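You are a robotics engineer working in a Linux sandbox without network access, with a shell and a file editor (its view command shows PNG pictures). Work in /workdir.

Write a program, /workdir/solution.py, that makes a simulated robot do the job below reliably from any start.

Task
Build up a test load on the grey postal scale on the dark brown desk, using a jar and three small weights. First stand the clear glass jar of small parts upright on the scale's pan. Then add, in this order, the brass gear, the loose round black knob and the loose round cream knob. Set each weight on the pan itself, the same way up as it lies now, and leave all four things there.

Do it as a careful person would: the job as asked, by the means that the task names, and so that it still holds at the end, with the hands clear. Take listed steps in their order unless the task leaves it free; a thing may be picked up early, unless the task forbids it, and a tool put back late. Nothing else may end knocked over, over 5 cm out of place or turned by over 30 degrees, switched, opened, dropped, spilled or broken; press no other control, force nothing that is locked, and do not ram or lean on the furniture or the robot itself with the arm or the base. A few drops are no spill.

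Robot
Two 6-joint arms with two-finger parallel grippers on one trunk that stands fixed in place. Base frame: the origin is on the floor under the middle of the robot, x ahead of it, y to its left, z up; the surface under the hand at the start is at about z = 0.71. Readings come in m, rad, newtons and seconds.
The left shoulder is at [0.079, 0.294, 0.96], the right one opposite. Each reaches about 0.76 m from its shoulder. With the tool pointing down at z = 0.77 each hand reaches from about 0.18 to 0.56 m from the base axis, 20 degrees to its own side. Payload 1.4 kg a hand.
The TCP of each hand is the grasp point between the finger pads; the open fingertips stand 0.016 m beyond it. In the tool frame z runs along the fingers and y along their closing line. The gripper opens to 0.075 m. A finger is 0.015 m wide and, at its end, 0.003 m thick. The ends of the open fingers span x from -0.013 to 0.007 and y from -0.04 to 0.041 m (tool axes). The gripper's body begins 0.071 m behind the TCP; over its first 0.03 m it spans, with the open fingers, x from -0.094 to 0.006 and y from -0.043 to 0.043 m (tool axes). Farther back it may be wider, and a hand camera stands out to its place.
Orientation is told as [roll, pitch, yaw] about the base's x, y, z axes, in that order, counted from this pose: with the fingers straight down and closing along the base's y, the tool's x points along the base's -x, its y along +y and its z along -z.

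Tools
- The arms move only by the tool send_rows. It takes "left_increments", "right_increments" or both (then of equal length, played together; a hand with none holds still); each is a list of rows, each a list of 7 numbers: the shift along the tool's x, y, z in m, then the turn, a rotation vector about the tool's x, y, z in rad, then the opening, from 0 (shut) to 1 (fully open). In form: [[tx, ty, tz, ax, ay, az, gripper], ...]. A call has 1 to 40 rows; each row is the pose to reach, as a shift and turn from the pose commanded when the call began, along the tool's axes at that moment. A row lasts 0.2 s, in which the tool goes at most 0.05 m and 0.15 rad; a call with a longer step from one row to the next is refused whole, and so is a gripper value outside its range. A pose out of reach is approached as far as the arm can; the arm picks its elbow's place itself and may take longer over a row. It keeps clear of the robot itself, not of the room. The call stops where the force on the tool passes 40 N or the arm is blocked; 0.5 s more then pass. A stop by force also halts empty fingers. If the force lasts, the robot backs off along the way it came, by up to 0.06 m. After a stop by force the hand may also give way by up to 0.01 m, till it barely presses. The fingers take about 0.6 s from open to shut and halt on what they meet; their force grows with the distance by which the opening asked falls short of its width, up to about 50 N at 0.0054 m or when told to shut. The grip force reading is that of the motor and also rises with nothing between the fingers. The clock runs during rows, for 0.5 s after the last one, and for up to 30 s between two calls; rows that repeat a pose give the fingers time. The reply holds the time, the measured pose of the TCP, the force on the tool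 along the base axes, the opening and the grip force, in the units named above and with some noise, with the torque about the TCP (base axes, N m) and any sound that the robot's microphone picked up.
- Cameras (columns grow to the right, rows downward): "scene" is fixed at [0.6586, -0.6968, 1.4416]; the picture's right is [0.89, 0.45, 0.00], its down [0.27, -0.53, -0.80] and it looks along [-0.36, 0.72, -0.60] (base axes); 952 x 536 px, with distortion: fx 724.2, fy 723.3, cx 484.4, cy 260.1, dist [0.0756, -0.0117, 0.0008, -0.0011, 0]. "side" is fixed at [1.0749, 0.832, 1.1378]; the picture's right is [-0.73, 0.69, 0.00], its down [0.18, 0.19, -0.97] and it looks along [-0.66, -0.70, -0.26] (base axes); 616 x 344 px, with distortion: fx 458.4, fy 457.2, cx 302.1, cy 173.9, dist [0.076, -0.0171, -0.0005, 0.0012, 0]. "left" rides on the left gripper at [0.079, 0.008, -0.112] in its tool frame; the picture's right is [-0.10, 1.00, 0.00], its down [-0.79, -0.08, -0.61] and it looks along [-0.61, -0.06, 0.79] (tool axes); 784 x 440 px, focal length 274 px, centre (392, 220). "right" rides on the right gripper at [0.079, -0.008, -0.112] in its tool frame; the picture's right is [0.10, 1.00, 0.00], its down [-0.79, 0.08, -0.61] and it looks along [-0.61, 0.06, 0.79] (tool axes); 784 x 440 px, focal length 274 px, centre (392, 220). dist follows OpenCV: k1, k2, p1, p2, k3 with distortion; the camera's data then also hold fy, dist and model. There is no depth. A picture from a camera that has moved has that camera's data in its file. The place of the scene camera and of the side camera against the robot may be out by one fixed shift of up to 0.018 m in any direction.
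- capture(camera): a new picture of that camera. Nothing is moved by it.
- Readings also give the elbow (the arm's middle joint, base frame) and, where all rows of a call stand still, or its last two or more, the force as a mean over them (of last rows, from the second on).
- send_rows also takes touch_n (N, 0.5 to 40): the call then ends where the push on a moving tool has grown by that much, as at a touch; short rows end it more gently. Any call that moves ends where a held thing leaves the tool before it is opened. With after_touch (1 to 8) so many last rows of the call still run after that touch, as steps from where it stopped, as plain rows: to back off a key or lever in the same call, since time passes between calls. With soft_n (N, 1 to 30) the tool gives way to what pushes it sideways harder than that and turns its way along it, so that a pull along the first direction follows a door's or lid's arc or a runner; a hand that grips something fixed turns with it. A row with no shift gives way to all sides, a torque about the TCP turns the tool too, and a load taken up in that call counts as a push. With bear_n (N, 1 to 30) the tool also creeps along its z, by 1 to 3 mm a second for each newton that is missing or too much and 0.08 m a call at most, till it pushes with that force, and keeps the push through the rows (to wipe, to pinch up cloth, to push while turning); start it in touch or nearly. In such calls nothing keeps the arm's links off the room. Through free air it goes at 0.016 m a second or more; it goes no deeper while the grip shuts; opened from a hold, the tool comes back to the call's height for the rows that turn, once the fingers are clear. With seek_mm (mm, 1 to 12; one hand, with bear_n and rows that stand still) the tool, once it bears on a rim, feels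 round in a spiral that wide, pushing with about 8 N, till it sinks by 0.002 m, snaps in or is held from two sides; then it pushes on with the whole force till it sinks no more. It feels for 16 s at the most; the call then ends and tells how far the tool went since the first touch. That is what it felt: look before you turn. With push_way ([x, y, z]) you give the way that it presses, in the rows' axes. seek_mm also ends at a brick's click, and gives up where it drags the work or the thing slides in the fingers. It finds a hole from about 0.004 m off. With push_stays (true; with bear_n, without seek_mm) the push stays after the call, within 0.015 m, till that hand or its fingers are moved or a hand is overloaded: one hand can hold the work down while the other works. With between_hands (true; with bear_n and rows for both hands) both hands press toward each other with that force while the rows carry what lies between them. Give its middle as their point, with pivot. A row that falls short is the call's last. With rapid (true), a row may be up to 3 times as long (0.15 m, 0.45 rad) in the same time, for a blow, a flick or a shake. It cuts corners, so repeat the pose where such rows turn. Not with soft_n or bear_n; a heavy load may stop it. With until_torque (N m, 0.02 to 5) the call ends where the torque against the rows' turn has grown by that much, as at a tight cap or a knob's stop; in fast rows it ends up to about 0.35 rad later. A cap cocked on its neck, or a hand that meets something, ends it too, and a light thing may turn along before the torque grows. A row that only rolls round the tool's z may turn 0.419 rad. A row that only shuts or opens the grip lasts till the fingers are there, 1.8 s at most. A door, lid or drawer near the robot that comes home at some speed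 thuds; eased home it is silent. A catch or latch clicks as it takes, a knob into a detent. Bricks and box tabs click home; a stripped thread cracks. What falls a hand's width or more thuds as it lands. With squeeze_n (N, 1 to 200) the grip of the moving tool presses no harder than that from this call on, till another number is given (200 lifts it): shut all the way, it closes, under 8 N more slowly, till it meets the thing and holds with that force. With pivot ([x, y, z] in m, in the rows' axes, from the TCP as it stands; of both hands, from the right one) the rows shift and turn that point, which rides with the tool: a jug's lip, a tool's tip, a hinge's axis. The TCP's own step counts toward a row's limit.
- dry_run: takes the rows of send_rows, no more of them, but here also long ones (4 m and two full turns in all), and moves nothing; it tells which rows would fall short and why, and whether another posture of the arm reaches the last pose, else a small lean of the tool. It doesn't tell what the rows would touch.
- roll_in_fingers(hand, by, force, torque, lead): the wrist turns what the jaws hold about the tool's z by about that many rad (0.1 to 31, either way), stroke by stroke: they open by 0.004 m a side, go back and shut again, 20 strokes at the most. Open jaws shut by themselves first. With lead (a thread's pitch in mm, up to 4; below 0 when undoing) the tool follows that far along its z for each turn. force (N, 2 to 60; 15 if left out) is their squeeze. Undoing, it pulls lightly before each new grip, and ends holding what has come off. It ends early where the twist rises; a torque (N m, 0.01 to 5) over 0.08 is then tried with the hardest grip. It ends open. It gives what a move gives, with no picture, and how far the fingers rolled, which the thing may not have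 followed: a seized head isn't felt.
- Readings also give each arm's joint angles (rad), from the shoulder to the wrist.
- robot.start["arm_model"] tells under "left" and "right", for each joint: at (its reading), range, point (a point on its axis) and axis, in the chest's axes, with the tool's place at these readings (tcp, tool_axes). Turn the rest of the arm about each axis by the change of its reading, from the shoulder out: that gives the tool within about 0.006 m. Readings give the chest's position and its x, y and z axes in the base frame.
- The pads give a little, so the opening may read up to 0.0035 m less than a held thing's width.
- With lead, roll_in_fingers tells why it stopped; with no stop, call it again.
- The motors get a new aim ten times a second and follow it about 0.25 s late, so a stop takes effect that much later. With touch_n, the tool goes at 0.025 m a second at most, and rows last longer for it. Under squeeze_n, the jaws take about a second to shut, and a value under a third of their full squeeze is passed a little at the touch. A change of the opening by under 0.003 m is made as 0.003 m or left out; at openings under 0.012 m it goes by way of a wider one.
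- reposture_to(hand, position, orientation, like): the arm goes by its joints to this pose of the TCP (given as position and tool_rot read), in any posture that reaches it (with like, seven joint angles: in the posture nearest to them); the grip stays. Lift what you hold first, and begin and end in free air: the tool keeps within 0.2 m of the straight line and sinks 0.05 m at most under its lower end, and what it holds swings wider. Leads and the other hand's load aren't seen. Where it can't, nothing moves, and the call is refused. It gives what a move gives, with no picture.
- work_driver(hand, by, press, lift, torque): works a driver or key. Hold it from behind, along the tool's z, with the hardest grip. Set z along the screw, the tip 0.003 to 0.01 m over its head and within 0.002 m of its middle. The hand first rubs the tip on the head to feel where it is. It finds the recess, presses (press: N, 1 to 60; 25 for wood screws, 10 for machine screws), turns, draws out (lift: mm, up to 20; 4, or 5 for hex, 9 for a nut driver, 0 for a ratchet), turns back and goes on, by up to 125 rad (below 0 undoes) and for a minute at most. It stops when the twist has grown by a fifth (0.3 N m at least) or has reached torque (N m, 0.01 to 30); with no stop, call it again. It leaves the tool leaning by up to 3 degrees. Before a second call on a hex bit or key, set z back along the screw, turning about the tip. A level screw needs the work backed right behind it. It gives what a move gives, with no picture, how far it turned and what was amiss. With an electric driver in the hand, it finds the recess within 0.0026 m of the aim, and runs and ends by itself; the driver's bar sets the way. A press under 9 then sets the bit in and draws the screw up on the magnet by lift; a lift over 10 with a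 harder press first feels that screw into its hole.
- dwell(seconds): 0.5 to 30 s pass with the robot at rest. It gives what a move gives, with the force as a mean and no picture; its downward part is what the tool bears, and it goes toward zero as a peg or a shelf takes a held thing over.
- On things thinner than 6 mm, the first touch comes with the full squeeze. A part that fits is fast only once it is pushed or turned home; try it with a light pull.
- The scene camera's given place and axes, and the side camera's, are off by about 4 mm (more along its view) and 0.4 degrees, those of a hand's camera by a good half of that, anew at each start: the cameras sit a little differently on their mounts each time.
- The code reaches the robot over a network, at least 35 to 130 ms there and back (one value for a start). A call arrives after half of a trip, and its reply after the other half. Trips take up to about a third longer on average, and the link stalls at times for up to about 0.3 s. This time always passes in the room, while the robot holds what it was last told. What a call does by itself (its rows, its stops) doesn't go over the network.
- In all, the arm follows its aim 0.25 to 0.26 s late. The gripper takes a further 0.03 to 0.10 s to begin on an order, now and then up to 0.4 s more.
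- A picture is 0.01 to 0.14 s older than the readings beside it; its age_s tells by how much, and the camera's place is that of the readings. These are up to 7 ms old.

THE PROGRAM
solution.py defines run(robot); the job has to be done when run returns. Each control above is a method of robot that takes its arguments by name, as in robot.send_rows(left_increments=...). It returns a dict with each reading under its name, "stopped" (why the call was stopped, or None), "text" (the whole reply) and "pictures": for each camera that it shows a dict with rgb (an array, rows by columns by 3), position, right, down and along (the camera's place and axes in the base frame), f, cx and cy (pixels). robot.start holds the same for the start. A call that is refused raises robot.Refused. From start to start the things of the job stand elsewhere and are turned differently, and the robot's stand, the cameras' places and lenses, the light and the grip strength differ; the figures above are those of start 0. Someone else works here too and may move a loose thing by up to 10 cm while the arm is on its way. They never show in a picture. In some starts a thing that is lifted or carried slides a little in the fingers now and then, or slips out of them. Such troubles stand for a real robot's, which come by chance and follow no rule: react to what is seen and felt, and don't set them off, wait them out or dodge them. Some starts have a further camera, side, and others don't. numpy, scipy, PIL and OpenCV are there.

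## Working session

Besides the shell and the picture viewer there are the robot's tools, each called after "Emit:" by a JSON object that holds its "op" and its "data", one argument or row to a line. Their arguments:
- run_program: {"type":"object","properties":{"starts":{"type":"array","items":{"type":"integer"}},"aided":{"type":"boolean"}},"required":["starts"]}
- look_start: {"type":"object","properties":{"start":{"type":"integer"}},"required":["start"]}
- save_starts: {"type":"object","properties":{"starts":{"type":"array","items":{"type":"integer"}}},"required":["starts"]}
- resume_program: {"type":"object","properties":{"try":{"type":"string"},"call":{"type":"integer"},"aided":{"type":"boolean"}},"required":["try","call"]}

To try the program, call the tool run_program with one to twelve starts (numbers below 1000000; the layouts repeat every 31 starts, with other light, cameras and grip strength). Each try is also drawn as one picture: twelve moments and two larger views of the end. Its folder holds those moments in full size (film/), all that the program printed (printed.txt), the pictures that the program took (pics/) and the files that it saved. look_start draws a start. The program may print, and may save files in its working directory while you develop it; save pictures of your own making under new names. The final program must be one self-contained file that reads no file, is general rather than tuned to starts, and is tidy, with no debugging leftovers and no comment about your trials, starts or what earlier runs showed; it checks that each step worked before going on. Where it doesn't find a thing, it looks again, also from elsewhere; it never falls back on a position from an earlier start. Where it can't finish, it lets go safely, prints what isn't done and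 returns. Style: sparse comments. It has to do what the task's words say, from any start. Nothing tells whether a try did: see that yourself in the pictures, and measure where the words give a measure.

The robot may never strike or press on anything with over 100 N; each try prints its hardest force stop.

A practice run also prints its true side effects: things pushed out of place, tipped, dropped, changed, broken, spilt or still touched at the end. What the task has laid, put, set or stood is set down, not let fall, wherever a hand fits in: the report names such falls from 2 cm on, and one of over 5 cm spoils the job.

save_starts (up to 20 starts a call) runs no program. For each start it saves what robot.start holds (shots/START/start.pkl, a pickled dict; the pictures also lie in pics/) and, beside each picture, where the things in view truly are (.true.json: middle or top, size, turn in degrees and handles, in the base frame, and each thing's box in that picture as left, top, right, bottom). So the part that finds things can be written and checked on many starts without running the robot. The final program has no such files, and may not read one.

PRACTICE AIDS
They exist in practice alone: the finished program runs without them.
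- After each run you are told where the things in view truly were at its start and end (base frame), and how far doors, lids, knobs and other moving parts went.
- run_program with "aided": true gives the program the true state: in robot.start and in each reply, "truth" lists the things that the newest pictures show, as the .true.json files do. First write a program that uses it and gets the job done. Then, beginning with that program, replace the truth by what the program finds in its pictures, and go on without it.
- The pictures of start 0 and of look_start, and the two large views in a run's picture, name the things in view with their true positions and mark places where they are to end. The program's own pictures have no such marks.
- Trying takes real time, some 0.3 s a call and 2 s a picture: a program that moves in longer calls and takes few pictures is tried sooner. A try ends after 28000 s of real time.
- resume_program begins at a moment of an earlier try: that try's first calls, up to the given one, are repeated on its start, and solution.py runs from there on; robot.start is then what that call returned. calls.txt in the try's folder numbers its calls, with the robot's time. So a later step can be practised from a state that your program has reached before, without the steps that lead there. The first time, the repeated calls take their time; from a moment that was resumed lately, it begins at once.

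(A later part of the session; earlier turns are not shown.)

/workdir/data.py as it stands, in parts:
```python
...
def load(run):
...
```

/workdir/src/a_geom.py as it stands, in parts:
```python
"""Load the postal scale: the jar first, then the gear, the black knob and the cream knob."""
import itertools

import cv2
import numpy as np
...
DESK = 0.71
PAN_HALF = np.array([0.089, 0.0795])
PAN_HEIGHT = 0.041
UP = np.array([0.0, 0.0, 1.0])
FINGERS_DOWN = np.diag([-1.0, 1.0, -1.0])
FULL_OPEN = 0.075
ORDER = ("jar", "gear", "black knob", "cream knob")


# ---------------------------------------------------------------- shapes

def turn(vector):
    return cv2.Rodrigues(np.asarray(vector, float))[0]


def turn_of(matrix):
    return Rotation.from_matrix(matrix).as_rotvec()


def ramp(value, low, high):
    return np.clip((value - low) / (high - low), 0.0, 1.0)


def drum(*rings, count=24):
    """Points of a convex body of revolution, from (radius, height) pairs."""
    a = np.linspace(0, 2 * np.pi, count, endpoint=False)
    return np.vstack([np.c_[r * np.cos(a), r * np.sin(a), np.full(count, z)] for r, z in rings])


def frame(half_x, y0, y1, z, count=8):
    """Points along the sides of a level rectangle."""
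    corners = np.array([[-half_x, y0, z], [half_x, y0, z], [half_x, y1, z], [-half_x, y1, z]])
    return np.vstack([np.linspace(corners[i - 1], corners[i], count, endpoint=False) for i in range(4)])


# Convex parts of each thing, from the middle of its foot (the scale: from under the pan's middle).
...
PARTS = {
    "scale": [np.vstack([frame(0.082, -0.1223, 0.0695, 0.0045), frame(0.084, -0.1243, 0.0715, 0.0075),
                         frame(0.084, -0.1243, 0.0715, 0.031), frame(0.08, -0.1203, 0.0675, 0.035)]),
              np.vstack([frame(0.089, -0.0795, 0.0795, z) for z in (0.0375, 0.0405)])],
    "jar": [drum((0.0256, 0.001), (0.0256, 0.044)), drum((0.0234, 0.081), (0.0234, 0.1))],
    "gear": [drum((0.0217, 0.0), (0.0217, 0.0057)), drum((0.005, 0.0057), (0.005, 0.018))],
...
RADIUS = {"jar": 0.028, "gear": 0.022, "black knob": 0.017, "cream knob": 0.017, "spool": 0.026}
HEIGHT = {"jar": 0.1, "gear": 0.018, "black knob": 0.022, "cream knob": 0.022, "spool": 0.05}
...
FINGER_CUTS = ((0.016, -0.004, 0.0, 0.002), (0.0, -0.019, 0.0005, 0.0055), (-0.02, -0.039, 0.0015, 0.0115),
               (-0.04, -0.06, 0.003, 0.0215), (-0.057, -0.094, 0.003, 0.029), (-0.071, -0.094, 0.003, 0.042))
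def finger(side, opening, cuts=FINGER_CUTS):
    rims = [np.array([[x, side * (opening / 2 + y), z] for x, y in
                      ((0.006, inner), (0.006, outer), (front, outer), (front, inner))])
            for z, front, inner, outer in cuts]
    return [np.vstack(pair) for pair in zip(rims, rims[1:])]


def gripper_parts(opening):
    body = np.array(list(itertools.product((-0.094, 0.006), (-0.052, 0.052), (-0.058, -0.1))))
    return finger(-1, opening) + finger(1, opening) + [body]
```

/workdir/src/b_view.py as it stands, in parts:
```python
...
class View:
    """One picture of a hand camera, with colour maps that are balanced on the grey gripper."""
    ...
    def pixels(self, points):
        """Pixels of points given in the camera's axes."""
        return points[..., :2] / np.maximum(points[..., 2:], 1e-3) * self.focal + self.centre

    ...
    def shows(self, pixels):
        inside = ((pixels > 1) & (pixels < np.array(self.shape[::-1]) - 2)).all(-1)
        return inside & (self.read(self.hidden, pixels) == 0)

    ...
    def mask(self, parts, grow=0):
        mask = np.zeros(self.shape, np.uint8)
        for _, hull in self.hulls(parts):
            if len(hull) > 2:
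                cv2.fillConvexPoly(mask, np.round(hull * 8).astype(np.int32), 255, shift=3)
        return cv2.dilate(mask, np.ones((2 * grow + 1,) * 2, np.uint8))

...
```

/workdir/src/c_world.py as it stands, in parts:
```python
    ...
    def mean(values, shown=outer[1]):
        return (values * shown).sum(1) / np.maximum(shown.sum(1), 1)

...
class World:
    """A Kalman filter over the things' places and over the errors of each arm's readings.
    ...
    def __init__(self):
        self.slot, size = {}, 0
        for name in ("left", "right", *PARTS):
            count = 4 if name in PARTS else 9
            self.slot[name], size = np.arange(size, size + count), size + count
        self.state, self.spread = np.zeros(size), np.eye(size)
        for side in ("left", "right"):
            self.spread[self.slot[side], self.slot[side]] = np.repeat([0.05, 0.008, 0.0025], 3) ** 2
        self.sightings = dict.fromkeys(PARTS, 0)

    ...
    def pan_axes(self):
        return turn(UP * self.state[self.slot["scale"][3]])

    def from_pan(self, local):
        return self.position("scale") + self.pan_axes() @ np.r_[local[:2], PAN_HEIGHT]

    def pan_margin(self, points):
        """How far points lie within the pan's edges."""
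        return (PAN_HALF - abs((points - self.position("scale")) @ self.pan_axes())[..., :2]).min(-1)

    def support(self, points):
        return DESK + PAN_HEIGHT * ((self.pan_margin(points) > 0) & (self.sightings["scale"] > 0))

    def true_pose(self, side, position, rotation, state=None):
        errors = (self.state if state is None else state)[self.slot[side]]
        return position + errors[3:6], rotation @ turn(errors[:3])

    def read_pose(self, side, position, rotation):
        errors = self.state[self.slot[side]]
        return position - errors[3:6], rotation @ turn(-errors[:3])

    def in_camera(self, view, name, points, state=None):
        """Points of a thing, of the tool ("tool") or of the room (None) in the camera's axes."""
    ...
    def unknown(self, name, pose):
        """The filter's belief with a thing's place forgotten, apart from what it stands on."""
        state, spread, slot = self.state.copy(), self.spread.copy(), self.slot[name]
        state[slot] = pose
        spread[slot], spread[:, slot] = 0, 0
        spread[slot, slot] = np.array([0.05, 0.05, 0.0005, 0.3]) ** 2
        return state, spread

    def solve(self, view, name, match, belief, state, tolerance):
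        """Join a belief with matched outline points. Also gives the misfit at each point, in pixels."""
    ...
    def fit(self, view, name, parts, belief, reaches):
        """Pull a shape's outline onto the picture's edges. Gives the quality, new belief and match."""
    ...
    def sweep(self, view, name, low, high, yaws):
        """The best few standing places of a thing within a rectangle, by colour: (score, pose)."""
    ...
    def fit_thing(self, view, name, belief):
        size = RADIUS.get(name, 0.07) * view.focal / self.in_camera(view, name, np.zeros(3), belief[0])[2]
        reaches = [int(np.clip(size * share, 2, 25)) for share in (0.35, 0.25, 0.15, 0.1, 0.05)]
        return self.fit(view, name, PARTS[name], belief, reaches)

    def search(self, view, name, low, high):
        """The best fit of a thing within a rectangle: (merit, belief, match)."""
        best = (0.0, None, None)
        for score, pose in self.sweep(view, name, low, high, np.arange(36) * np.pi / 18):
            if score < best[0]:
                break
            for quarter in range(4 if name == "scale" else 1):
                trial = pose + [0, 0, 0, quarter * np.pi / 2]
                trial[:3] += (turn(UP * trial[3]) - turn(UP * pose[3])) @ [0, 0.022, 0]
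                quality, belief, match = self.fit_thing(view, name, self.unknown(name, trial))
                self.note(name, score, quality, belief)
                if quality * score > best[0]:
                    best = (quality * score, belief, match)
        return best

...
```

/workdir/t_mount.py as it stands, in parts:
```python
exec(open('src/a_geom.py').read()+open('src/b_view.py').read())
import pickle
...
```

```bash
cd /workdir && python3 - <<'EOF'
s=open('src/c_world.py').read()
a=s.index("    def search(self");
s=s[:a]+'''    def search(self, view, name, radius=None):
        """The best fit of a thing near its last place or, with no radius, anywhere: (merit, belief, match)."""
        last = self.state[self.slot[name]]
        low, high = (last[:2] - radius, last[:2] + radius) if radius else DESK_AREA
        yaws = last[3] + np.arange(-2, 3) * 2 * radius if radius else np.arange(36) * np.pi / 18
        best = (0.0, None, None)
        for score, pose in self.sweep(view, name, low, high, yaws):
            if score < best[0]:
                break
            for quarter in range(4 if name == "scale" and not radius else 1):
                trial = pose + [0, 0, 0, quarter * np.pi / 2]
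                trial[:3] += (turn(UP * trial[3]) - turn(UP * pose[3])) @ -SCALE_MIDDLE
                quality, belief, match = self.fit_thing(view, name, self.unknown(name, trial))
                if quality * score > best[0]:
                    best = (quality * score, belief, match)
        return best

    def begin(self, view, play, load):
        """Allow for the arm's new posture, find the camera's seat by the fingers and mask the hand."""
        slot = self.slot[view.side][:6]
        self.spread[np.ix_(slot, slot)] += play
        if not load:
            tips = [part for side in (-1, 1) for part in finger(side, view.opening, FINGER_CUTS[:4])]
            quality, belief, _ = self.fit(view, "tool", tips, (self.state, self.spread), (10, 6, 3))
            if quality > 0.4:
                self.state, self.spread = belief
        for parts, grow in ((gripper_parts(view.opening), 3), (load, 8)):
            view.hidden |= view.mask([self.in_camera(view, "tool", part) for part in parts], grow)

    def accept(self, view, name, belief, match):
        """Take a fit in: as one more sighting where it agrees with the last, else as a new place."""
        if name in self.known:
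            start, yaw = belief[0].copy(), self.slot[name][3]
            if name == "scale":
                start[yaw] = self.state[yaw] + np.angle(np.exp(1j * (start[yaw] - self.state[yaw])))
            else:
                self.state[yaw] = start[yaw]
            state, spread, _ = self.solve(view, name, match, (self.state, self.spread), start, 4.0)
            change = state - self.state
            apart = np.subtract(*(view.pixels(self.in_camera(view, name, match[0], s)) for s in (state, start)))
            if change @ np.linalg.solve(self.spread, change) < 25 and np.linalg.norm(apart, axis=1).mean() < 4:
                belief = state, spread
        self.state, self.spread = belief
        self.known.add(name)

    def share_in_view(self, view, name):
        points = self.in_camera(view, name, np.vstack(PARTS[name]))
        return np.mean(view.shows(view.pixels(points)))

    def observe(self, view, names):
        """Update the named things from a picture. Gives those that it shows."""
        seen = set()
        for name in names:
            if name not in self.known:
                tries = [(None, 0.68)]
            else:
                share = self.share_in_view(view, name)
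                tries = [(0.035, 0.45)] * int(share > 0.3) + [(0.14, 0.68)] * int(share > 0.6)
            for radius, least in tries:
                merit, belief, match = self.search(view, name, radius)
                if merit > least:
                    self.accept(view, name, belief, match)
                    seen.add(name)
                    break
            if name == "scale" and name in self.known:
                view.maps[..., 5] = view.mask([self.in_camera(view, name, part) for part in PARTS[name]], 2) > 0
        return seen
'''
s=s.replace("self.sightings = dict.fromkeys(PARTS, 0)","self.known = set()")
s=s.replace('(self.sightings["scale"] > 0)','("scale" in self.known)')
open('src/c_world.py','w').write(s)
s=open('src/a_geom.py').read()
s=s.replace("PAN_HALF =","DESK_AREA = (0.15, -0.75), (0.75, 0.4)\nSCALE_MIDDLE = np.array([0.0, -0.022, 0.0])\nSCALE_HALF = np.array([0.089, 0.102])\nPAN_HALF =")
s=s.replace('''def ramp(''','''def attitude(yaw, tilt):
    """The tool's axes with the fingers leaning by tilt from straight down, toward the heading yaw."""
    return turn(UP * yaw) @ turn([0, -tilt, 0]) @ FINGERS_DOWN


def ramp(''')
open('src/a_geom.py','w').write(s)
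EOF
cat > src/d_arm.py <<'EOF'


# ---------------------------------------------------------------- arms

class Arm:
    """One arm. Every move is counted from the last reading, which takes out the sag of the soft joints."""

    def __init__(self, robot, side):
        self.robot, self.side = robot, side
        model = robot.start["arm_model"][side]
        self.model_angles, self.axes = np.array(model["at"]), np.array(model["axis"])
        self.pivots = np.array(model["point"]) + robot.start["chest position"]
        self.read(robot.start)
        self.grip, self.viewed_at = self.opening, self.angles

    def read(self, reply):
        self.position = np.array(reply[self.side + "_position"])
        self.rotation = Rotation.from_euler("xyz", reply[self.side + "_tool_rot"]).as_matrix() @ FINGERS_DOWN
        self.angles = np.array(reply[self.side + "_joint angles"])
        self.opening = reply[self.side + "_gripper_width"]

    def rows(self, poses, step, swing):
        rows, position, rotation = [], self.position, self.rotation
        grip = float(np.clip(self.grip / FULL_OPEN, 0, 1))
        for goal, goal_rotation in poses:
            shift, twist = goal - position, turn_of(rotation.T @ goal_rotation)
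            count = int(max(np.linalg.norm(shift) / step, np.linalg.norm(twist) / swing)) + 1
            for share in np.arange(1, count + 1) / count:
                rows.append(np.r_[(position + share * shift - self.position) @ self.rotation,
                                  turn_of(self.rotation.T @ rotation @ turn(share * twist)), grip].tolist())
            position, rotation = goal, goal_rotation
        return rows

    def send(self, rows, **options):
        reply = self.robot.send_rows(**{self.side + "_increments": rows}, **options)
        self.read(reply)
        return reply["stopped"]

    def follow(self, poses, step=0.035, **options):
        """Go through the poses in one call. Gives why it was stopped, or None."""
        rows = self.rows(poses, step, 0.12)
        return self.send(rows[:40], **options)

    def set_grip(self, opening, **options):
        self.grip = opening
        return self.send([[0.0] * 6 + [opening / FULL_OPEN]] * 3, **options)

    def reaches(self, poses):
        reply = self.robot.dry_run(**{self.side + "_increments": self.rows(poses, 1.0, 3.0)})
        return "every row is in reach" in reply["text"]

    def heading(self, point):
        return np.arctan2(point[1] - self.pivots[0, 1], point[0] - self.pivots[0, 0])

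    def strain(self, position, rotation):
        """A cost for a pose that stretches the arm or brings the camera near the trunk."""
        wrist = position + rotation @ WRIST - self.pivots[0]
        stretch = np.hypot(np.hypot(*wrist[:2]) - 0.02, wrist[2] + self.pivots[0, 2] - self.pivots[1, 2])
        camera = position + rotation @ CAMERA
        return (max(stretch - 0.465, 0) / 0.03) ** 2 + (max(0.215 - camera[0], 0) / 0.025) ** 2

    def play(self):
        """The uncertainty that the joints' play has added to the tool's pose since the last picture."""
        rotation, shift, columns = np.eye(3), np.zeros(3), []
        for axis, pivot, angle in zip(self.axes, self.pivots, self.angles - self.model_angles):
            lever = self.position - rotation @ pivot - shift
            columns.append(np.r_[self.rotation.T @ rotation @ axis, np.cross(rotation @ axis, lever)])
            joint = turn(axis * angle)
            rotation, shift = rotation @ joint, shift + rotation @ (pivot - joint @ pivot)
        moved, self.viewed_at = abs(self.angles - self.viewed_at).max(), self.angles
        effects = np.array(columns).T * (JOINT_PLAY + min(0.05 * moved, 0.012))
        return effects @ effects.T
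EOF
cat > src/e_plan.py <<'EOF'


# ---------------------------------------------------------------- planning

def hand_points(opening):
    """Points over the underside of the fingers, the gripper's body and its camera, in tool axes."""
    camera = np.array(list(itertools.product((-0.025, 0.025), repeat=3))) + CAMERA
    return np.unique(np.vstack([(part[:, None] + part).reshape(-1, 3) / 2
                                for part in gripper_parts(opening) + [camera]]).round(3), axis=0)


def grasp_position(name, foot, rotation):
    """Where the TCP is when the fingers hold a thing that stands at foot."""
    position = foot - rotation @ PINCH
    position[2] = foot[2] + GRIPS[name].tips - (rotation @ TIP_CORNER)[2]
    return position


def obstacles(world, points, without):
    """For each thing in the way: the points' level distances from it, and the height of its top."""
    local = (points - world.position("scale")) @ world.pan_axes() - SCALE_MIDDLE
    if "scale" not in without:
        yield (abs(local[..., :2]) - SCALE_HALF).max(-1), DESK + PAN_HEIGHT
    for name in world.known - {"scale", *without}:
        foot = world.position(name)
        yield np.linalg.norm((points - foot)[..., :2], axis=-1) - RADIUS[name], foot[2] + HEIGHT[name]


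def stance_cost(world, arm, name, foot, yaw, tilt, hand):
    """How awkward it is to have the open hand round a thing that stands at foot."""
    rotation = attitude(yaw, tilt)
    position = grasp_position(name, foot, rotation)
    points = position + hand @ rotation.T
    without = {name, "scale"} if foot[2] > DESK + PAN_HEIGHT / 2 else {name}
    room = min([np.maximum(gap, points[:, 2] - top).min() for gap, top in obstacles(world, points, without)],
               default=1.0)
    hutch = max(HUTCH_FRONT, world.position("scale")[0] + PAN_HALF[0] + 0.04) - points[:, 0].max()
    return (arm.strain(position + 0.04 * UP, rotation) + (max(0.025 - room, 0) / 0.012) ** 2
            + (max(0.02 - hutch, 0) / 0.03) ** 2 + 0.3 * (yaw - arm.heading(foot)) ** 2)


def free_spots(world, name):
    """Places on the pan with room for a thing, as (cost, place in the pan's axes), best first."""
    reach = PAN_HALF - RADIUS[name] - 0.016
    spots = np.stack(np.meshgrid(*np.linspace(-reach, reach, 7).T), -1).reshape(-1, 2)
    feet = np.array([world.from_pan(spot) for spot in spots])
    wish = world.from_pan([0, 0])[:2] + GRIPS[name].wish
    costs = (np.linalg.norm(feet[:, :2] - wish, axis=1) / 0.07) ** 2
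    for gap, _ in obstacles(world, feet, {name, "scale"}):
        costs += (np.maximum(0.03 - gap, 0) / 0.01) ** 2
    return [(costs[i], spots[i]) for i in np.argsort(costs)[:14]]


def plans(world, arms, name):
    """Ways to take a thing and set it on the pan with one hand at one tilt, best first."""
    foot, hand, found = world.position(name), hand_points(GRIPS[name].opening), []
    spots = free_spots(world, name)
    for arm, tilt in itertools.product(arms, TILTS):
        endings = []
        for (cost, spot), swing in itertools.product(spots, (-0.6, -0.3, 0.0, 0.3, 0.6)):
            goal = world.from_pan(spot)
            yaw = arm.heading(goal) + swing
            endings.append((cost + stance_cost(world, arm, name, goal, yaw, tilt, hand), yaw, spot))
        end_cost, end_yaw, spot = min(endings, key=lambda ending: ending[0])
        for yaw in arm.heading(foot) + np.linspace(-1.5, 1.5, 13):
            cost = end_cost + stance_cost(world, arm, name, foot, yaw, tilt, hand) + 3 * (tilt - 0.35) ** 2
            found.append(Plan(cost, arm, tilt, yaw, end_yaw, spot))
    return sorted(found, key=lambda plan: plan.cost)


def carry_path(world, plan, name, start, start_yaw, goal, points):
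    """Poses from start to goal that keep the hand and its load (points) low, yet clear of everything."""
    share = np.linspace(0, 1, 16)
    rotations = [attitude(yaw, plan.tilt) for yaw in start_yaw + share * (plan.end_yaw - start_yaw)]
    offsets = np.array([points @ rotation.T for rotation in rotations])
    across = np.cross(UP, goal - start)
    paths = []
    for bow in (0.0, -0.04, 0.04, -0.08, 0.08, -0.12, 0.12):
        line = (start + np.outer(share, goal - start)
                + np.outer(np.sin(np.pi * share), across) * bow / max(np.linalg.norm(across), 0.1))
        floor = np.full(offsets.shape[:2], DESK)
        for gap, top in obstacles(world, line[:, None] + offsets, {name}):
            floor = np.maximum(floor, top - 2 * np.maximum(gap - 0.025, 0))
        line[:, 2] = (floor + CARRY_GAP - offsets[..., 2]).max(1)
        along = np.r_[0, np.cumsum(np.linalg.norm(np.diff(line[:, :2], axis=0), axis=1))]
        line[:, 2] = (line[:, 2] - abs(along - along[:, None])).max(1)
        strain = max(plan.arm.strain(*pose) for pose in zip(line, rotations))
        paths.append((line[:, 2].max() + line[:, 2].mean() + 0.2 * along[-1] + 0.05 * strain, line))
    return list(zip(min(paths, key=lambda path: path[0])[1], rotations))
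EOF
cat > src/f_job.py <<'EOF'


# ---------------------------------------------------------------- the job

class Setback(Exception):
    """A step did not work out."""


class Job:
    def __init__(self, robot):
        self.robot, self.world = robot, World()
        self.arms = {side: Arm(robot, side) for side in ("left", "right")}
        self.held = None

    def tool(self, arm):
        return self.world.true_pose(arm.side, arm.position, arm.rotation)

    def as_read(self, arm, poses):
        return [self.world.read_pose(arm.side, *pose) for pose in poses]

    def move(self, arm, *poses, **options):
        stopped = arm.follow(self.as_read(arm, poses), **options)
        if stopped:
            raise Setback(f"the {arm.side} arm was stopped: {stopped}")

    def settle(self, arm, position, rotation, tolerance, step=0.02):
        for _ in range(4):
            if np.linalg.norm(self.tool(arm)[0] - position) < tolerance:
                break
            self.move(arm, (position, rotation), step=step)

    def rise(self, arm, height):
        position, rotation = self.tool(arm)
        if position[2] < height:
            arm.follow(self.as_read(arm, [(np.r_[position[:2], height], rotation)]), step=0.02)

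    def park(self, arm):
        position, rotation = self.tool(arm)
        home = np.r_[PARK_X, arm.pivots[0, 1], PARK_HEIGHT]
        if np.linalg.norm(position - home) > 0.04:
            self.rise(arm, CLEAR_HEIGHT)
            arm.follow([(home, attitude(0, 0.35))], step=0.045)

    def load_parts(self):
        """The held thing's bounds in tool axes."""
        if not self.held:
            return []
        name, foot, axes = self.held
        top = 0.007 if name == "gear" else HEIGHT[name]
        return [foot + part @ axes.T for part in PARTS[name] + [drum((RADIUS[name], 0), (RADIUS[name], top))]]

    def look(self, arm):
        picture = self.robot.capture(camera=arm.side)["pictures"][arm.side]
        view = View(arm.side, picture, arm.position, arm.rotation, arm.opening)
        self.world.begin(view, arm.play(), self.load_parts())
        return self.world.observe(view, [name for name in PARTS if not (self.held and name == self.held[0])])

    def survey(self, wanted, lookouts):
        """Look over the desk from one lookout after the other, till the wanted things are known."""
        for side, arm in self.arms.items():
            for position, yaw in lookouts[side]:
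                if wanted <= self.world.known:
                    break
                arm.grip = 0.004
                arm.follow([(np.array(position), attitude(yaw, 0.33))], step=0.045)
                self.look(arm)
            self.park(arm)

    def find(self, name):
        for lookouts in (HIGH_LOOKOUTS, LOW_LOOKOUTS):
            self.survey({name, "scale"}, lookouts)
        if not {name, "scale"} <= self.world.known:
            raise Setback(f"the {name if 'scale' in self.world.known else 'scale'} was not found")

    def choose(self, name):
        for plan in plans(self.world, self.arms.values(), name)[:30]:
            poses = []
            for foot, yaw in ((self.world.position(name), plan.yaw), (self.world.from_pan(plan.spot), plan.end_yaw)):
                rotation = attitude(yaw, plan.tilt)
                position = grasp_position(name, foot, rotation)
                poses += [(position + lift * UP, rotation) for lift in (0.06, -0.005, 0.05)]
            if plan.arm.reaches(self.as_read(plan.arm, poses)):
                return plan
        raise Setback(f"no arm reaches both the {name} and the pan")

    def line_up(self, plan, name, lift, tolerance):
        """Bring the open hand to lift above its grasp of a thing, guided by its camera."""
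        arm, rotation = plan.arm, attitude(plan.yaw, plan.tilt)
        for _ in range(5):
            before = self.world.position(name)
            self.settle(arm, grasp_position(name, before, rotation) + lift * UP, rotation, 0.6 * tolerance)
            if name not in self.look(arm) and name not in self.look(arm):
                self.world.known.discard(name)
                raise Setback(f"the {name} is no longer where it was")
            foot = self.world.position(name)
            if np.linalg.norm(foot - before) > 0.015 + tolerance:
                raise Setback(f"the {name} has moved")
            if np.linalg.norm(grasp_position(name, foot, rotation) + lift * UP - self.tool(arm)[0]) < tolerance:
                return
        raise Setback(f"the hand did not line up with the {name}")

    def check_hold(self, arm):
        name = self.held[0]
        if arm.opening < 0.4 * GRIPS[name].width:
            self.held = None
            self.world.known.discard(name)
            raise Setback(f"the {name} is not in the fingers")

    def pick(self, plan, name):
        arm, grip, rotation = plan.arm, GRIPS[name], attitude(plan.yaw, plan.tilt)
        over_top = HEIGHT[name] - grip.tips
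        position = grasp_position(name, self.world.position(name), rotation)
        arm.grip = grip.opening
        self.move(arm, (np.r_[position[:2], CLEAR_HEIGHT], rotation), step=0.045)
        self.line_up(plan, name, over_top + 0.06, 0.02)
        self.line_up(plan, name, over_top + 0.015, 0.005)
        self.line_up(plan, name, 0.0, 0.004)
        arm.set_grip(0.0)
        position, rotation = self.tool(arm)
        foot = (self.world.position(name) - position) @ rotation
        self.held = name, foot * [1, 0, 1], attitude(0, plan.tilt).T
        self.check_hold(arm)
        self.rise(arm, position[2] + CARRY_GAP + 0.005)
        self.check_hold(arm)

    def over_spot(self, plan):
        rotation = attitude(plan.end_yaw, plan.tilt)
        return self.world.from_pan(plan.spot) - rotation @ self.held[1], rotation

    def carry(self, plan, name):
        arm = plan.arm
        self.look(arm)
        position, rotation = self.tool(arm)
        points = np.vstack([hand_points(arm.opening)] + self.load_parts())
        yaw = np.arctan2(-rotation[0, 1], rotation[1, 1])
        path = carry_path(self.world, plan, name, position, yaw, self.over_spot(plan)[0], points)
        try:
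            self.move(arm, *path, step=0.025)
        finally:
            self.check_hold(arm)
        for _ in range(4):
            self.look(arm)
            position, rotation = self.over_spot(plan)
            if np.linalg.norm((position - self.tool(arm)[0])[:2]) < 0.006:
                break
            self.settle(arm, position + CARRY_GAP * UP, rotation, 0.004)
            self.check_hold(arm)

    def set_down(self, arm, position, rotation):
        """Lower the load till it stands, then let go of it and lift the fingers clear."""
        name = self.held[0]
        self.move(arm, (position + 0.008 * UP, rotation), step=0.005)
        for _ in range(4):
            self.check_hold(arm)
            height = arm.position[2]
            touched = arm.follow([(arm.position - 0.02 * UP, arm.rotation)], step=0.002, touch_n=3)
            if touched and (height - arm.position[2] < 0.001 or self.tool(arm)[0][2] < position[2] + 0.002):
                break
        self.check_hold(arm)
        position, rotation = self.tool(arm)
        foot = position + rotation @ self.held[1]
        arm.set_grip(GRIPS[name].opening)
        self.held = None
        self.world.state, self.world.spread = self.world.unknown(name, np.r_[foot[:2], self.world.support(foot), 0])
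        self.rise(arm, foot[2] + HEIGHT[name] + 0.05)

    def on_pan(self, name):
        return name in self.world.known and self.world.pan_margin(self.world.position(name)) > RADIUS[name]

    def transfer(self, name):
        self.find(name)
        plan = self.choose(name)
        try:
            self.pick(plan, name)
            self.carry(plan, name)
            self.set_down(plan.arm, *self.over_spot(plan))
            if name not in self.look(plan.arm) or not self.on_pan(name):
                print(f"the {name} is not seen on the pan")
        finally:
            self.rise(plan.arm, CLEAR_HEIGHT)
            self.look(plan.arm)
            self.park(plan.arm)

    def build(self):
        for arm in self.arms.values():
            self.park(arm)
        self.survey({"all"}, HIGH_LOOKOUTS)
        for name in ORDER:
            for _ in range(4):
                try:
                    self.transfer(name)
                    break
                except Setback as setback:
                    print(setback)
            else:
                return
        self.survey({"all"}, HIGH_LOOKOUTS)


def run(robot):
    Job(robot).build()
EOF
python3 - <<'EOF'
s=open('/workdir/src/a_geom.py').read()
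s=s.replace("import itertools\n","import itertools\nfrom collections import namedtuple\n")
s=s.replace('''"cream knob")

''','''"cream knob")

# Points of the hand, in tool axes.
PINCH = np.array([-0.002, 0.0, 0.008])
TIP_CORNER = np.array([0.006, 0.0, 0.016])
CAMERA = np.array([0.079, 0.0, -0.112])
WRIST = np.array([-0.046, 0.0, -0.24])

JOINT_PLAY = np.array([0.008, 0.002, 0.0, 0.002, 0.003, 0.003, 0.003])
TILTS = (0.1, 0.22, 0.34, 0.46, 0.58, 0.7)
HUTCH_FRONT = 0.66
CARRY_GAP = 0.018
CLEAR_HEIGHT = 0.9
PARK_X, PARK_HEIGHT = 0.26, 1.0
HIGH_LOOKOUTS = {"right": [((0.26, -0.15, 1.0), 0.2), ((0.26, -0.4, 1.0), 0.0)],
                 "left": [((0.26, 0.0, 1.0), -0.3), ((0.26, 0.2, 1.0), -0.3)]}
LOW_LOOKOUTS = {"right": [((0.36, -0.48, 0.93), -0.4), ((0.47, -0.35, 0.93), 0.3), ((0.33, -0.2, 0.92), 0.6),
                          ((0.47, -0.13, 0.93), 0.0)],
                "left": [((0.33, 0.0, 0.92), -0.8), ((0.47, 0.08, 0.93), -0.2), ((0.36, 0.2, 0.93), -0.2)]}

# tips: height of the fingertips over the thing's foot; wish: its preferred offset from the pan's middle.
Grip = namedtuple("Grip", "tips opening width wish")
GRIPS = {"jar": Grip(0.042, 0.075, 0.056, (0.04, -0.035)),
         "gear": Grip(0.0075, 0.04, 0.01, (0.02, 0.042)),
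         "black knob": Grip(0.007, 0.058, 0.028, (-0.055, 0.04)),
         "cream knob": Grip(0.007, 0.058, 0.028, (-0.055, -0.04))}
Plan = namedtuple("Plan", "cost arm tilt yaw end_yaw spot")

''',1)
open('/workdir/src/a_geom.py','w').write(s)
EOF
cat > src/z_dev.py <<'EOF'


# ---- development logging
import pickle, time, traceback
np.set_printoptions(precision=4, suppress=True, linewidth=200)
_f = None; _meta = []; _last = {}; _notes = []
def _log(*a):
    print(*a, file=_f, flush=True)
def _truth(tr):
    T = {}
    for t in tr or []:
        n = {'parts jar': 'jar', 'postal scale pan': 'scale', 'brass gear': 'gear', 'wire spool': 'spool', 'spare knob': 'cream knob' if 'black knob' in T else 'black knob'}.get(t['name'])
        if n: T[n] = np.r_[t.get('centre', t.get('top'))[:2], t['foot_top_z'] if 'foot_top_z' in t else (0.71, 0.751)]
    return T
class _Proxy:
    def __init__(s, r): s.r = r; s.start = r.start; s.Refused = r.Refused
    def __getattr__(s, k): return getattr(s.r, k)
    def capture(s, **k):
        o = s.r.capture(**k); _last['cap'] = o; return o
    def dry_run(s, **k):
        o = s.r.dry_run(**k); _log('   dry', o['text'][:150]); return o
    def send_rows(s, **k):
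        o = s.r.send_rows(**k); side = 'left' if 'left_increments' in k else 'right'; rows = k[side + '_increments']
        _log('   t%.1f' % o['clock'], side[0], 'n%d' % len(rows), 'd', (np.array(rows[-1][:3]) * 1000).round(1), 'p', np.array(o[side + '_position']), 'F', o[side + '_force'], 'w', o[side + '_gripper_width'], o[side + '_grasp_force'],
             {a: b for a, b in k.items() if 'incr' not in a} or '', o['stopped'] or '', {a: b for a, b in o.items() if not a.startswith(('left_', 'right_', 'chest', 'text', 'pictures', 'clock', 'stopped', 'truth'))} or '')
        return o
def _wrap(cls, name, show=lambda r: ''):
    f = getattr(cls, name)
    def g(s, *a, **k):
        _log(name.upper(), *[x.side if isinstance(x, Arm) else '' if isinstance(x, (Plan, dict)) or getattr(x, 'ndim', 0) == 2 else x for x in a])
        try: r = f(s, *a, **k)
        except Setback as e:
            _log('  SETBACK in', name, e); raise
        if show(r): _log('  ->', show(r))
        return r
    setattr(cls, name, g)
for _n in ('transfer', 'line_up', 'carry', 'set_down', 'pick', 'right_up', 'let_go'):
    if hasattr(Job, _n): _wrap(Job, _n)
_wrap(Job, 'choose', lambda p: p._replace(arm=p.arm.side))
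_search = World.search
def _s(s, view, name, radius=None, *a, **k):
    r = _search(s, view, name, radius, *a, **k); _notes.append('%s/%s %.2f' % (name[:5], radius, r[0])); return r
World.search = _s
_look = Job.look
def _l(s, arm, *a, **k):
    W = s.world; before = (W.state.copy(), W.spread.copy(), set(W.known)); _notes.clear(); t = time.process_time(); q0 = arm.viewed_at; held = s.held; load = s.load_parts()
    r = _look(s, arm, *a, **k)
    o = _last['cap']; pic = dict(o['pictures'][arm.side]); del pic['rgb']; T = _truth(o.get('truth'))
    _meta.append(dict(side=arm.side, pic=pic, p=arm.position, R=arm.rotation, w=arm.opening, q=arm.angles, q0=q0, truth=o.get('truth'), before=before, state=W.state.copy(), known=set(W.known), seen=r, held=held and tuple(held), load=load, notes=list(_notes), tag=''))
    _log(' LOOK %d' % (len(_meta) - 1), '%.1fs' % (time.process_time() - t), ', '.join(_notes), '| err', np.degrees(W.state[W.slot[arm.side][:3]]).round(1), (W.state[W.slot[arm.side][3:6]] * 1000).round(1))
    if T: _log('      est-true', *['%s%s' % (n[:2], ((W.position(n) - T[n][:3]) * 1000).round(0).astype(int)) for n in PARTS if n in T and n in W.known and not (held and n == held[0])],
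               *(['HELD', T[held[0]], (s.tool(arm)[0] + s.tool(arm)[1] @ held[1] - T[held[0]][:3]) * 1000] if held and held[0] in T else []))
    return r
Job.look = _l
_run = run
def run(robot):
    global _f
    _f = open('log.txt', 'w')
    try: _run(_Proxy(robot))
    except Exception:
        _log(traceback.format_exc()); print(traceback.format_exc()[-600:])
    pickle.dump(_meta, open('meta.pkl', 'wb'))
EOF
cat > build.sh <<'EOF'
#!/bin/sh
cd /workdir
if [ "$1" = final ]; then cat src/[a-f]_*.py > solution.py; else cat src/[a-f]_*.py src/z_dev.py > solution.py; fi
python3 -c "import ast;ast.parse(open('/workdir/solution.py').read())" && wc -l solution.py
EOF
chmod +x build.sh; ./build.sh
cat > t_plan.py <<'EOF'
import glob,pickle,json,time
exec(''.join(open(f).read() for f in sorted(glob.glob('src/[a-f]_*.py'))))
np.set_printoptions(precision=3,suppress=True)
class R: pass
for s in range(20):
    r=R();r.start=pickle.load(open(f'shots/{s}/start.pkl','rb'));J=Job(r);W=J.world
    th=json.load(open(f'shots/{s}/pics/000_left.true.json'))['things']
    for t,n in list(zip(th,('jar','scale','gear','black knob','cream knob')))+[(t,'spool') for t in th if t['name']=='wire spool']:
        W.state[W.slot[n]]=[*t.get('centre',t.get('top'))[:2],DESK,0];W.known.add(n)
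    o=[]
    for n in ORDER:
        t=time.time();p=plans(W,J.arms.values(),n)[0]
        R0=attitude(p.yaw,p.tilt);R1=attitude(p.end_yaw,p.tilt);a=grasp_position(n,W.position(n),R0);b=grasp_position(n,W.from_pan(p.spot),R1)
        J.held=n,(W.position(n)-a)@R0,attitude(0,p.tilt).T
        path=carry_path(W,p,n,a,p.yaw,b,np.vstack([hand_points(0.03)]+J.load_parts()))
        o.append('%.1f %s t%.2f y%+.1f%+.1f %3d,%3d h%d'%(p.cost,p.arm.side[0],p.tilt,p.yaw-p.arm.heading(W.position(n)),p.end_yaw-p.arm.heading(W.from_pan(p.spot)),*p.spot*1000,1000*(max(x[2] for x,_ in path)-a[2])))
        W.state[W.slot[n][:3]]=W.from_pan(p.spot)
    print('%2d'%s,' | '.join(o),'%.1fs'%(time.time()-t))
EOF
OMP_NUM_THREADS=1 python3 t_plan.py
```

```text
909 solution.py
 0 0.4 l t0.58 y-0.2+0.0  45,-35 h59 | 0.4 l t0.58 y+0.0-0.6   0, 41 h130 | 0.0 l t0.34 y+0.0+0.0 -55, 46 h77 | 0.2 l t0.58 y+0.0+0.3 -55,-46 h95 0.1s
 1 0.0 r t0.34 y+0.0+0.0  30,-35 h59 | 0.4 l t0.58 y+0.0-0.6   0, 41 h143 | 0.1 l t0.46 y+0.0+0.3 -55, 46 h77 | 0.7 r t0.58 y+0.0-0.3 -55,-46 h125 0.1s
 2 0.0 r t0.34 y+0.0+0.0  30,-35 h59 | 0.8 r t0.70 y+0.0-0.6 -17, 41 h128 | 1.1 r t0.58 y+0.0+0.0 -55,-15 h122 | 3.6 r t0.58 y+0.0+0.0 -18,-46 h159 0.1s
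 3 0.0 r t0.46 y+0.0+0.0  45,-35 h59 | 0.3 l t0.58 y+0.0-0.3   0, 41 h130 | 0.1 l t0.46 y-0.3+0.3 -55, 46 h77 | 0.3 r t0.46 y-0.5-0.3 -55,-46 h95 0.1s
 4 0.2 r t0.58 y+0.0+0.0  30,-35 h59 | 0.4 l t0.58 y-0.2-0.6   0, 41 h143 | 0.2 l t0.46 y+0.0+0.3 -55, 46 h77 | 0.2 r t0.58 y+0.0-0.3 -55,-46 h125 0.1s
 5 0.3 r t0.46 y-0.5+0.0  30,-35 h59 | 0.5 l t0.70 y-0.2+0.0   0, 41 h143 | 0.2 r t0.58 y+0.0-0.3 -55, 46 h77 | 0.3 r t0.58 y+0.5+0.0 -55,-46 h125 0.1s
 6 0.2 r t0.58 y+0.0+0.0  45,-35 h59 | 0.3 l t0.58 y+0.0-0.3   0, 41 h130 | 0.1 l t0.46 y+0.2+0.3 -55, 46 h77 | 0.2 l t0.58 y+0.0+0.3 -55,-46 h95 0.1s
 7 0.0 r t0.34 y+0.0+0.0  45,-35 h59 | 0.4 l t0.70 y+0.0+0.0  17, 41 h145 | 0.1 l t0.46 y+0.0+0.0 -55, 46 h59 | 0.1 r t0.46 y+0.0+0.0 -55,-46 h95 0.1s
 8 0.3 r t0.58 y+0.0+0.0  15,-35 h59 | 0.7 l t0.70 y+0.0-0.3 -17, 41 h142 | 1.3 r t0.70 y+0.0-0.3 -55,-15 h151 | 4.7 r t0.58 y-0.2-0.6 -55, 46 h82 0.1s
 9 0.1 r t0.46 y+0.0+0.0  30,-35 h59 | 0.5 l t0.58 y+0.0+0.0 -17, 41 h128 | 1.1 r t0.58 y+0.0-0.3 -55,-15 h122 | 3.6 r t0.70 y-0.2-0.6 -18,-31 h159 0.1s
10 0.0 r t0.34 y+0.0+0.0  45,-35 h59 | 0.3 l t0.58 y+0.0-0.3   0, 41 h130 | 0.3 l t0.58 y+0.0+0.3 -55, 46 h77 | 0.3 l t0.58 y-0.2+0.3 -55,-46 h95 0.1s
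11 0.1 r t0.46 y+0.0+0.0  30,-35 h59 | 0.4 l t0.58 y+0.0-0.6   0, 41 h143 | 0.1 l t0.46 y+0.0+0.3 -55, 46 h77 | 0.4 r t0.58 y+0.8-0.3 -55,-46 h125 0.1s
12 0.5 r t0.70 y+0.0+0.0  30,-35 h59 | 0.5 l t0.58 y+0.0-0.3 -17, 41 h128 | 1.2 r t0.70 y-0.5-0.3 -55,-15 h122 | 3.5 l t0.70 y+0.0+0.3 -18,-31 h159 0.1s
13 0.0 r t0.34 y+0.0+0.0  30,-35 h59 | 0.8 r t0.58 y+0.0+0.0 -34, 41 h108 | 1.4 r t0.58 y-0.2+0.0 -55,-31 h126 | 3.7 r t0.70 y-0.8-0.3 -18,-46 h159 0.2s
14 0.2 r t0.58 y+0.0+0.0  30,-35 h59 | 0.4 l t0.58 y+0.0-0.6   0, 41 h143 | 0.2 l t0.58 y+0.0+0.3 -55, 46 h77 | 0.2 r t0.58 y+0.2-0.3 -55,-46 h125 0.1s
15 0.0 r t0.34 y+0.0+0.0  30,-35 h65 | 0.9 r t0.58 y-0.2+0.0 -34, 41 h108 | 1.4 r t0.58 y+0.0+0.0 -55,-31 h126 | 3.8 r t0.70 y+0.0-0.3 -18,-46 h159 0.1s
16 0.1 r t0.46 y+0.0+0.0  45,-35 h59 | 0.3 l t0.58 y-0.2-0.3   0, 41 h130 | 0.3 l t0.34 y+0.5+0.3 -55, 46 h77 | 0.4 r t0.58 y-0.2-0.3 -55,-46 h95 0.1s
17 0.2 r t0.58 y+0.0+0.0  30,-35 h59 | 0.4 l t0.58 y+0.2-0.6   0, 41 h143 | 0.3 l t0.58 y+0.5+0.3 -55, 46 h77 | 0.2 r t0.58 y+0.0-0.3 -55,-46 h125 0.1s
18 0.1 r t0.46 y+0.0+0.0  30,-35 h59 | 0.5 l t0.70 y+0.0+0.0   0, 41 h143 | 0.2 r t0.58 y+0.0-0.3 -55, 46 h77 | 0.3 r t0.58 y+0.5+0.0 -55,-46 h125 0.1s
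19 0.2 r t0.58 y+0.0+0.0  45,-35 h59 | 0.4 l t0.58 y-0.5-0.3   0, 41 h130 | 0.1 l t0.46 y-0.3+0.3 -55, 46 h77 | 0.2 l t0.58 y-0.2+0.3 -55,-46 h95 0.2s
```

```bash
cd /workdir && python3 - <<'EOF'
s=open('src/e_plan.py').read()
a=s.index("def free_spots");b=s.index("def plans")
s=s[:a]+'''def free_spots(world, name):
    """Places on the pan that leave room for the other things, as (cost, place in the pan's axes), best first."""
    reach, middle = PAN_HALF - RADIUS[name] - 0.015, world.from_pan([0, 0])[:2]
    spots = np.stack(np.meshgrid(*np.linspace(-reach, reach, 9).T), -1).reshape(-1, 2)
    feet = np.array([world.from_pan(spot) for spot in spots])
    costs = (np.linalg.norm(feet[:, :2] - middle - GRIPS[name].wish, axis=1) / (0.04 if name == "jar" else 0.1)) ** 2
    gaps = [gap for gap, _ in obstacles(world, feet, {name, "scale"})]
    gaps += [np.linalg.norm(feet[:, :2] - middle - GRIPS[later].wish, axis=1) - RADIUS[later]
             for later in ORDER[ORDER.index(name) + 1:]]
    for gap in gaps:
        costs += (np.maximum(0.024 + RADIUS[name] - gap, 0) / 0.008) ** 2
    return [(costs[i], spots[i]) for i in np.argsort(costs)[:30]]


'''+s[b:]
s=s.replace('''            floor = np.maximum(floor, top - 2 * np.maximum(gap - 0.025, 0))
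''','''            floor = np.maximum(floor, top * (gap < CARRY_GAP))
''')
s=s.replace("(max(0.025 - room, 0) / 0.012) ** 2","(max(0.022 - room, 0) / 0.011) ** 2")
s=s.replace("share = np.linspace(0, 1, 16)","share = np.linspace(0, 1, 20)")
open('src/e_plan.py','w').write(s)
s=open('src/a_geom.py').read()
s=s.replace("(0.04, -0.035)","(0.06, -0.05)")
open('src/a_geom.py','w').write(s)
EOF
./build.sh; OMP_NUM_THREADS=1 python3 t_plan.py
```

```text
911 solution.py
 0 0.5 l t0.58 y+0.0+0.0  46,-36 h59 | 0.3 l t0.58 y+0.0-0.6  12, 42 h59 | 0.0 l t0.34 y+0.0+0.0 -56, 35 h59 | 0.2 l t0.46 y+0.0+0.6 -56,-47 h59 0.3s
 1 0.3 r t0.34 y+0.0+0.0  46,-36 h59 | 0.2 l t0.58 y+0.0-0.3  12, 42 h59 | 0.0 r t0.34 y+0.0+0.0 -56, 35 h59 | 0.3 r t0.46 y-0.2-0.3 -56,-47 h59 0.3s
 2 0.3 r t0.46 y+0.0+0.0  46,-36 h59 | 1.0 r t0.70 y+0.0-0.6  12, 42 h59 | 0.0 r t0.34 y+0.0+0.3 -56, 35 h59 | 0.0 r t0.46 y+0.0+0.0 -56,-47 h59 0.3s
 3 0.3 r t0.46 y+0.0+0.0  46,-36 h59 | 0.2 l t0.58 y+0.0-0.3  12, 42 h59 | 0.0 r t0.34 y+0.0+0.0 -56, 35 h59 | 0.1 r t0.46 y-0.5-0.3 -56,-47 h59 0.3s
 4 0.6 r t0.70 y+0.0+0.0  46,-36 h59 | 0.3 l t0.58 y-0.2-0.6  12, 42 h59 | 0.0 l t0.34 y+0.0+0.0 -56, 35 h59 | 0.1 r t0.46 y+0.0-0.3 -56,-47 h59 0.3s
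 5 0.4 r t0.46 y-0.5-0.3  46,-36 h59 | 0.5 l t0.70 y-0.2+0.0  12, 42 h59 | 0.0 r t0.34 y+0.0+0.0 -56, 47 h59 | 0.1 r t0.46 y+0.2+0.0 -56,-47 h59 0.3s
 6 0.4 r t0.58 y+0.0+0.0  46,-36 h59 | 0.2 l t0.58 y+0.0-0.3  12, 42 h59 | 0.0 r t0.34 y-0.2+0.0 -56, 35 h59 | 0.1 r t0.46 y+0.5-0.3 -56,-47 h59 0.3s
 7 0.2 r t0.34 y+0.0+0.0  46,-36 h59 | 0.4 l t0.70 y+0.0+0.0  12, 42 h59 | 0.1 l t0.46 y+0.0+0.3 -56, 47 h59 | 0.0 r t0.46 y+0.0+0.0 -56,-47 h59 0.3s
 8 0.6 r t0.70 y+0.0+0.0  46,-36 h59 | 0.8 l t0.70 y+0.0+0.0  12, 42 h59 | 0.0 r t0.46 y+0.0+0.0 -56, 35 h59 | 0.1 r t0.46 y-0.2-0.3 -56,-47 h59 0.2s
 9 0.4 r t0.58 y+0.0+0.0  46,-36 h59 | 0.4 l t0.70 y+0.0+0.0  12, 42 h59 | 0.0 r t0.34 y+0.0+0.0 -56, 35 h59 | 0.2 r t0.46 y-0.5-0.3 -56,-47 h59 0.3s
10 0.2 r t0.34 y+0.0+0.0  46,-36 h59 | 0.2 l t0.58 y+0.0-0.3  12, 42 h59 | 0.2 l t0.46 y+0.0+0.0 -56, 47 h59 | 0.2 l t0.58 y-0.2+0.3 -56,-47 h59 0.3s
11 0.4 r t0.58 y+0.0+0.0  46,-36 h59 | 0.2 l t0.58 y+0.0-0.3  12, 42 h59 | 0.0 r t0.34 y+0.0+0.0 -56, 35 h59 | 0.2 r t0.46 y+0.8-0.3 -56,-47 h59 0.3s
12 1.0 r t0.70 y+0.0+0.0  34,-36 h59 | 0.5 l t0.70 y+0.0-0.6  12, 42 h59 | 0.1 l t0.46 y+0.5+0.0 -56, 35 h59 | 0.2 r t0.58 y+0.0-0.3 -56,-47 h59 0.3s
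13 0.3 r t0.46 y+0.0+0.0  46,-36 h59 | 1.6 r t0.70 y+0.0-0.6   0, 42 h59 | 0.3 r t0.34 y-0.5+0.3 -56, 23 h59 | 0.3 r t0.46 y+0.5+0.0 -56,-47 h59 0.3s
14 0.6 r t0.70 y+0.0+0.0  46,-36 h59 | 0.3 l t0.58 y+0.0-0.6  12, 42 h59 | 0.0 l t0.34 y+0.0+0.0 -56, 35 h59 | 0.1 r t0.46 y+0.0-0.3 -56,-47 h59 0.3s
15 0.3 r t0.46 y+0.0+0.0  46,-36 h59 | 1.5 r t0.70 y-0.2-0.6  12, 42 h59 | 0.0 r t0.34 y+0.0+0.0 -56, 47 h59 | 0.1 r t0.46 y-0.2+0.0 -56,-47 h59 0.3s
16 0.3 r t0.46 y+0.0+0.0  46,-36 h59 | 0.3 l t0.58 y-0.2-0.3  12, 42 h59 | 0.2 l t0.34 y+0.5+0.0 -56, 47 h59 | 0.2 r t0.58 y-0.2+0.0 -56,-47 h59 0.3s
17 0.6 r t0.70 y+0.0+0.0  46,-36 h59 | 0.3 l t0.58 y+0.0-0.6  12, 42 h59 | 0.2 r t0.46 y-0.5+0.0 -56, 35 h59 | 0.1 r t0.46 y+0.0-0.3 -56,-47 h59 0.3s
18 0.3 r t0.46 y+0.0+0.0  46,-36 h59 | 0.5 l t0.70 y+0.0+0.0  12, 42 h59 | 0.0 r t0.34 y+0.0+0.0 -56, 47 h59 | 0.1 r t0.46 y+0.5+0.0 -56,-47 h59 0.3s
19 0.4 r t0.58 y+0.0+0.0  46,-36 h59 | 0.3 l t0.58 y-0.5-0.6  12, 42 h59 | 0.0 l t0.34 y-0.3+0.0 -56, 35 h59 | 0.2 l t0.46 y-0.2+0.6 -56,-47 h59 0.3s
```

Emit:
{"op": "run_program", "data": {
  "starts": [1],
  "aided": true
}}

```text
start 1: the program ran to its end; ended at 62 s after 64 calls; force stops 0; side effects: none; picture: runs/006_start1/film.png
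truly, at the start (base frame, m): parts jar middle [0.34, -0.269, 0.76], turned 93.0 degrees; postal scale pan top [0.462, -0.015, 0.751], turned 0.0 degrees; brass gear middle [0.434, 0.133, 0.719], turned 89.0 degrees; spare knob middle [0.304, -0.025, 0.721], turned -8.0 degrees; spare knob middle [0.328, -0.133, 0.721], turned 119.0 degrees; postal scale middle [0.462, -0.037, 0.73], turned 0.0 degrees; wire spool middle [0.482, -0.36, 0.735], turned 0.0 degrees; bottle of varnish middle [0.76, -0.19, 0.917], turned -90.0 degrees; oil pen middle [0.765, -0.14, 0.942], turned -90.0 degrees; tin of flux middle [0.76, -0.075, 0.9], turned -90.0 degrees
truly, at the end (base frame, m): parts jar middle [0.325, -0.209, 0.76], turned 83.0 degrees; postal scale pan top [0.462, -0.015, 0.751], turned 0.0 degrees; brass gear middle [0.434, 0.133, 0.719], turned 89.0 degrees; spare knob middle [0.304, -0.025, 0.721], turned -8.0 degrees; spare knob middle [0.328, -0.133, 0.721], turned 119.0 degrees; wire spool middle [0.482, -0.36, 0.735], turned 0.0 degrees; postal scale middle [0.462, -0.037, 0.73], turned 0.0 degrees
truly, parts that move: desk left writing slide slides from 0 (shut) to 300 (open) mm: 0 at the start, 0 to 0 on the way, 0 at the end; desk left top drawer slides from 0 (shut) to 380 (open) mm: 0 at the start, 0 to 0 on the way, 0 at the end; gooseneck lamp power switch turns from 0 (shut) to 18 (open) degrees: -0 at the start, -0 to -0 on the way, -0 at the end
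the jar has moved
the jar is no longer where it was
the jar is no longer where it was
the jar is no longer where it was
```

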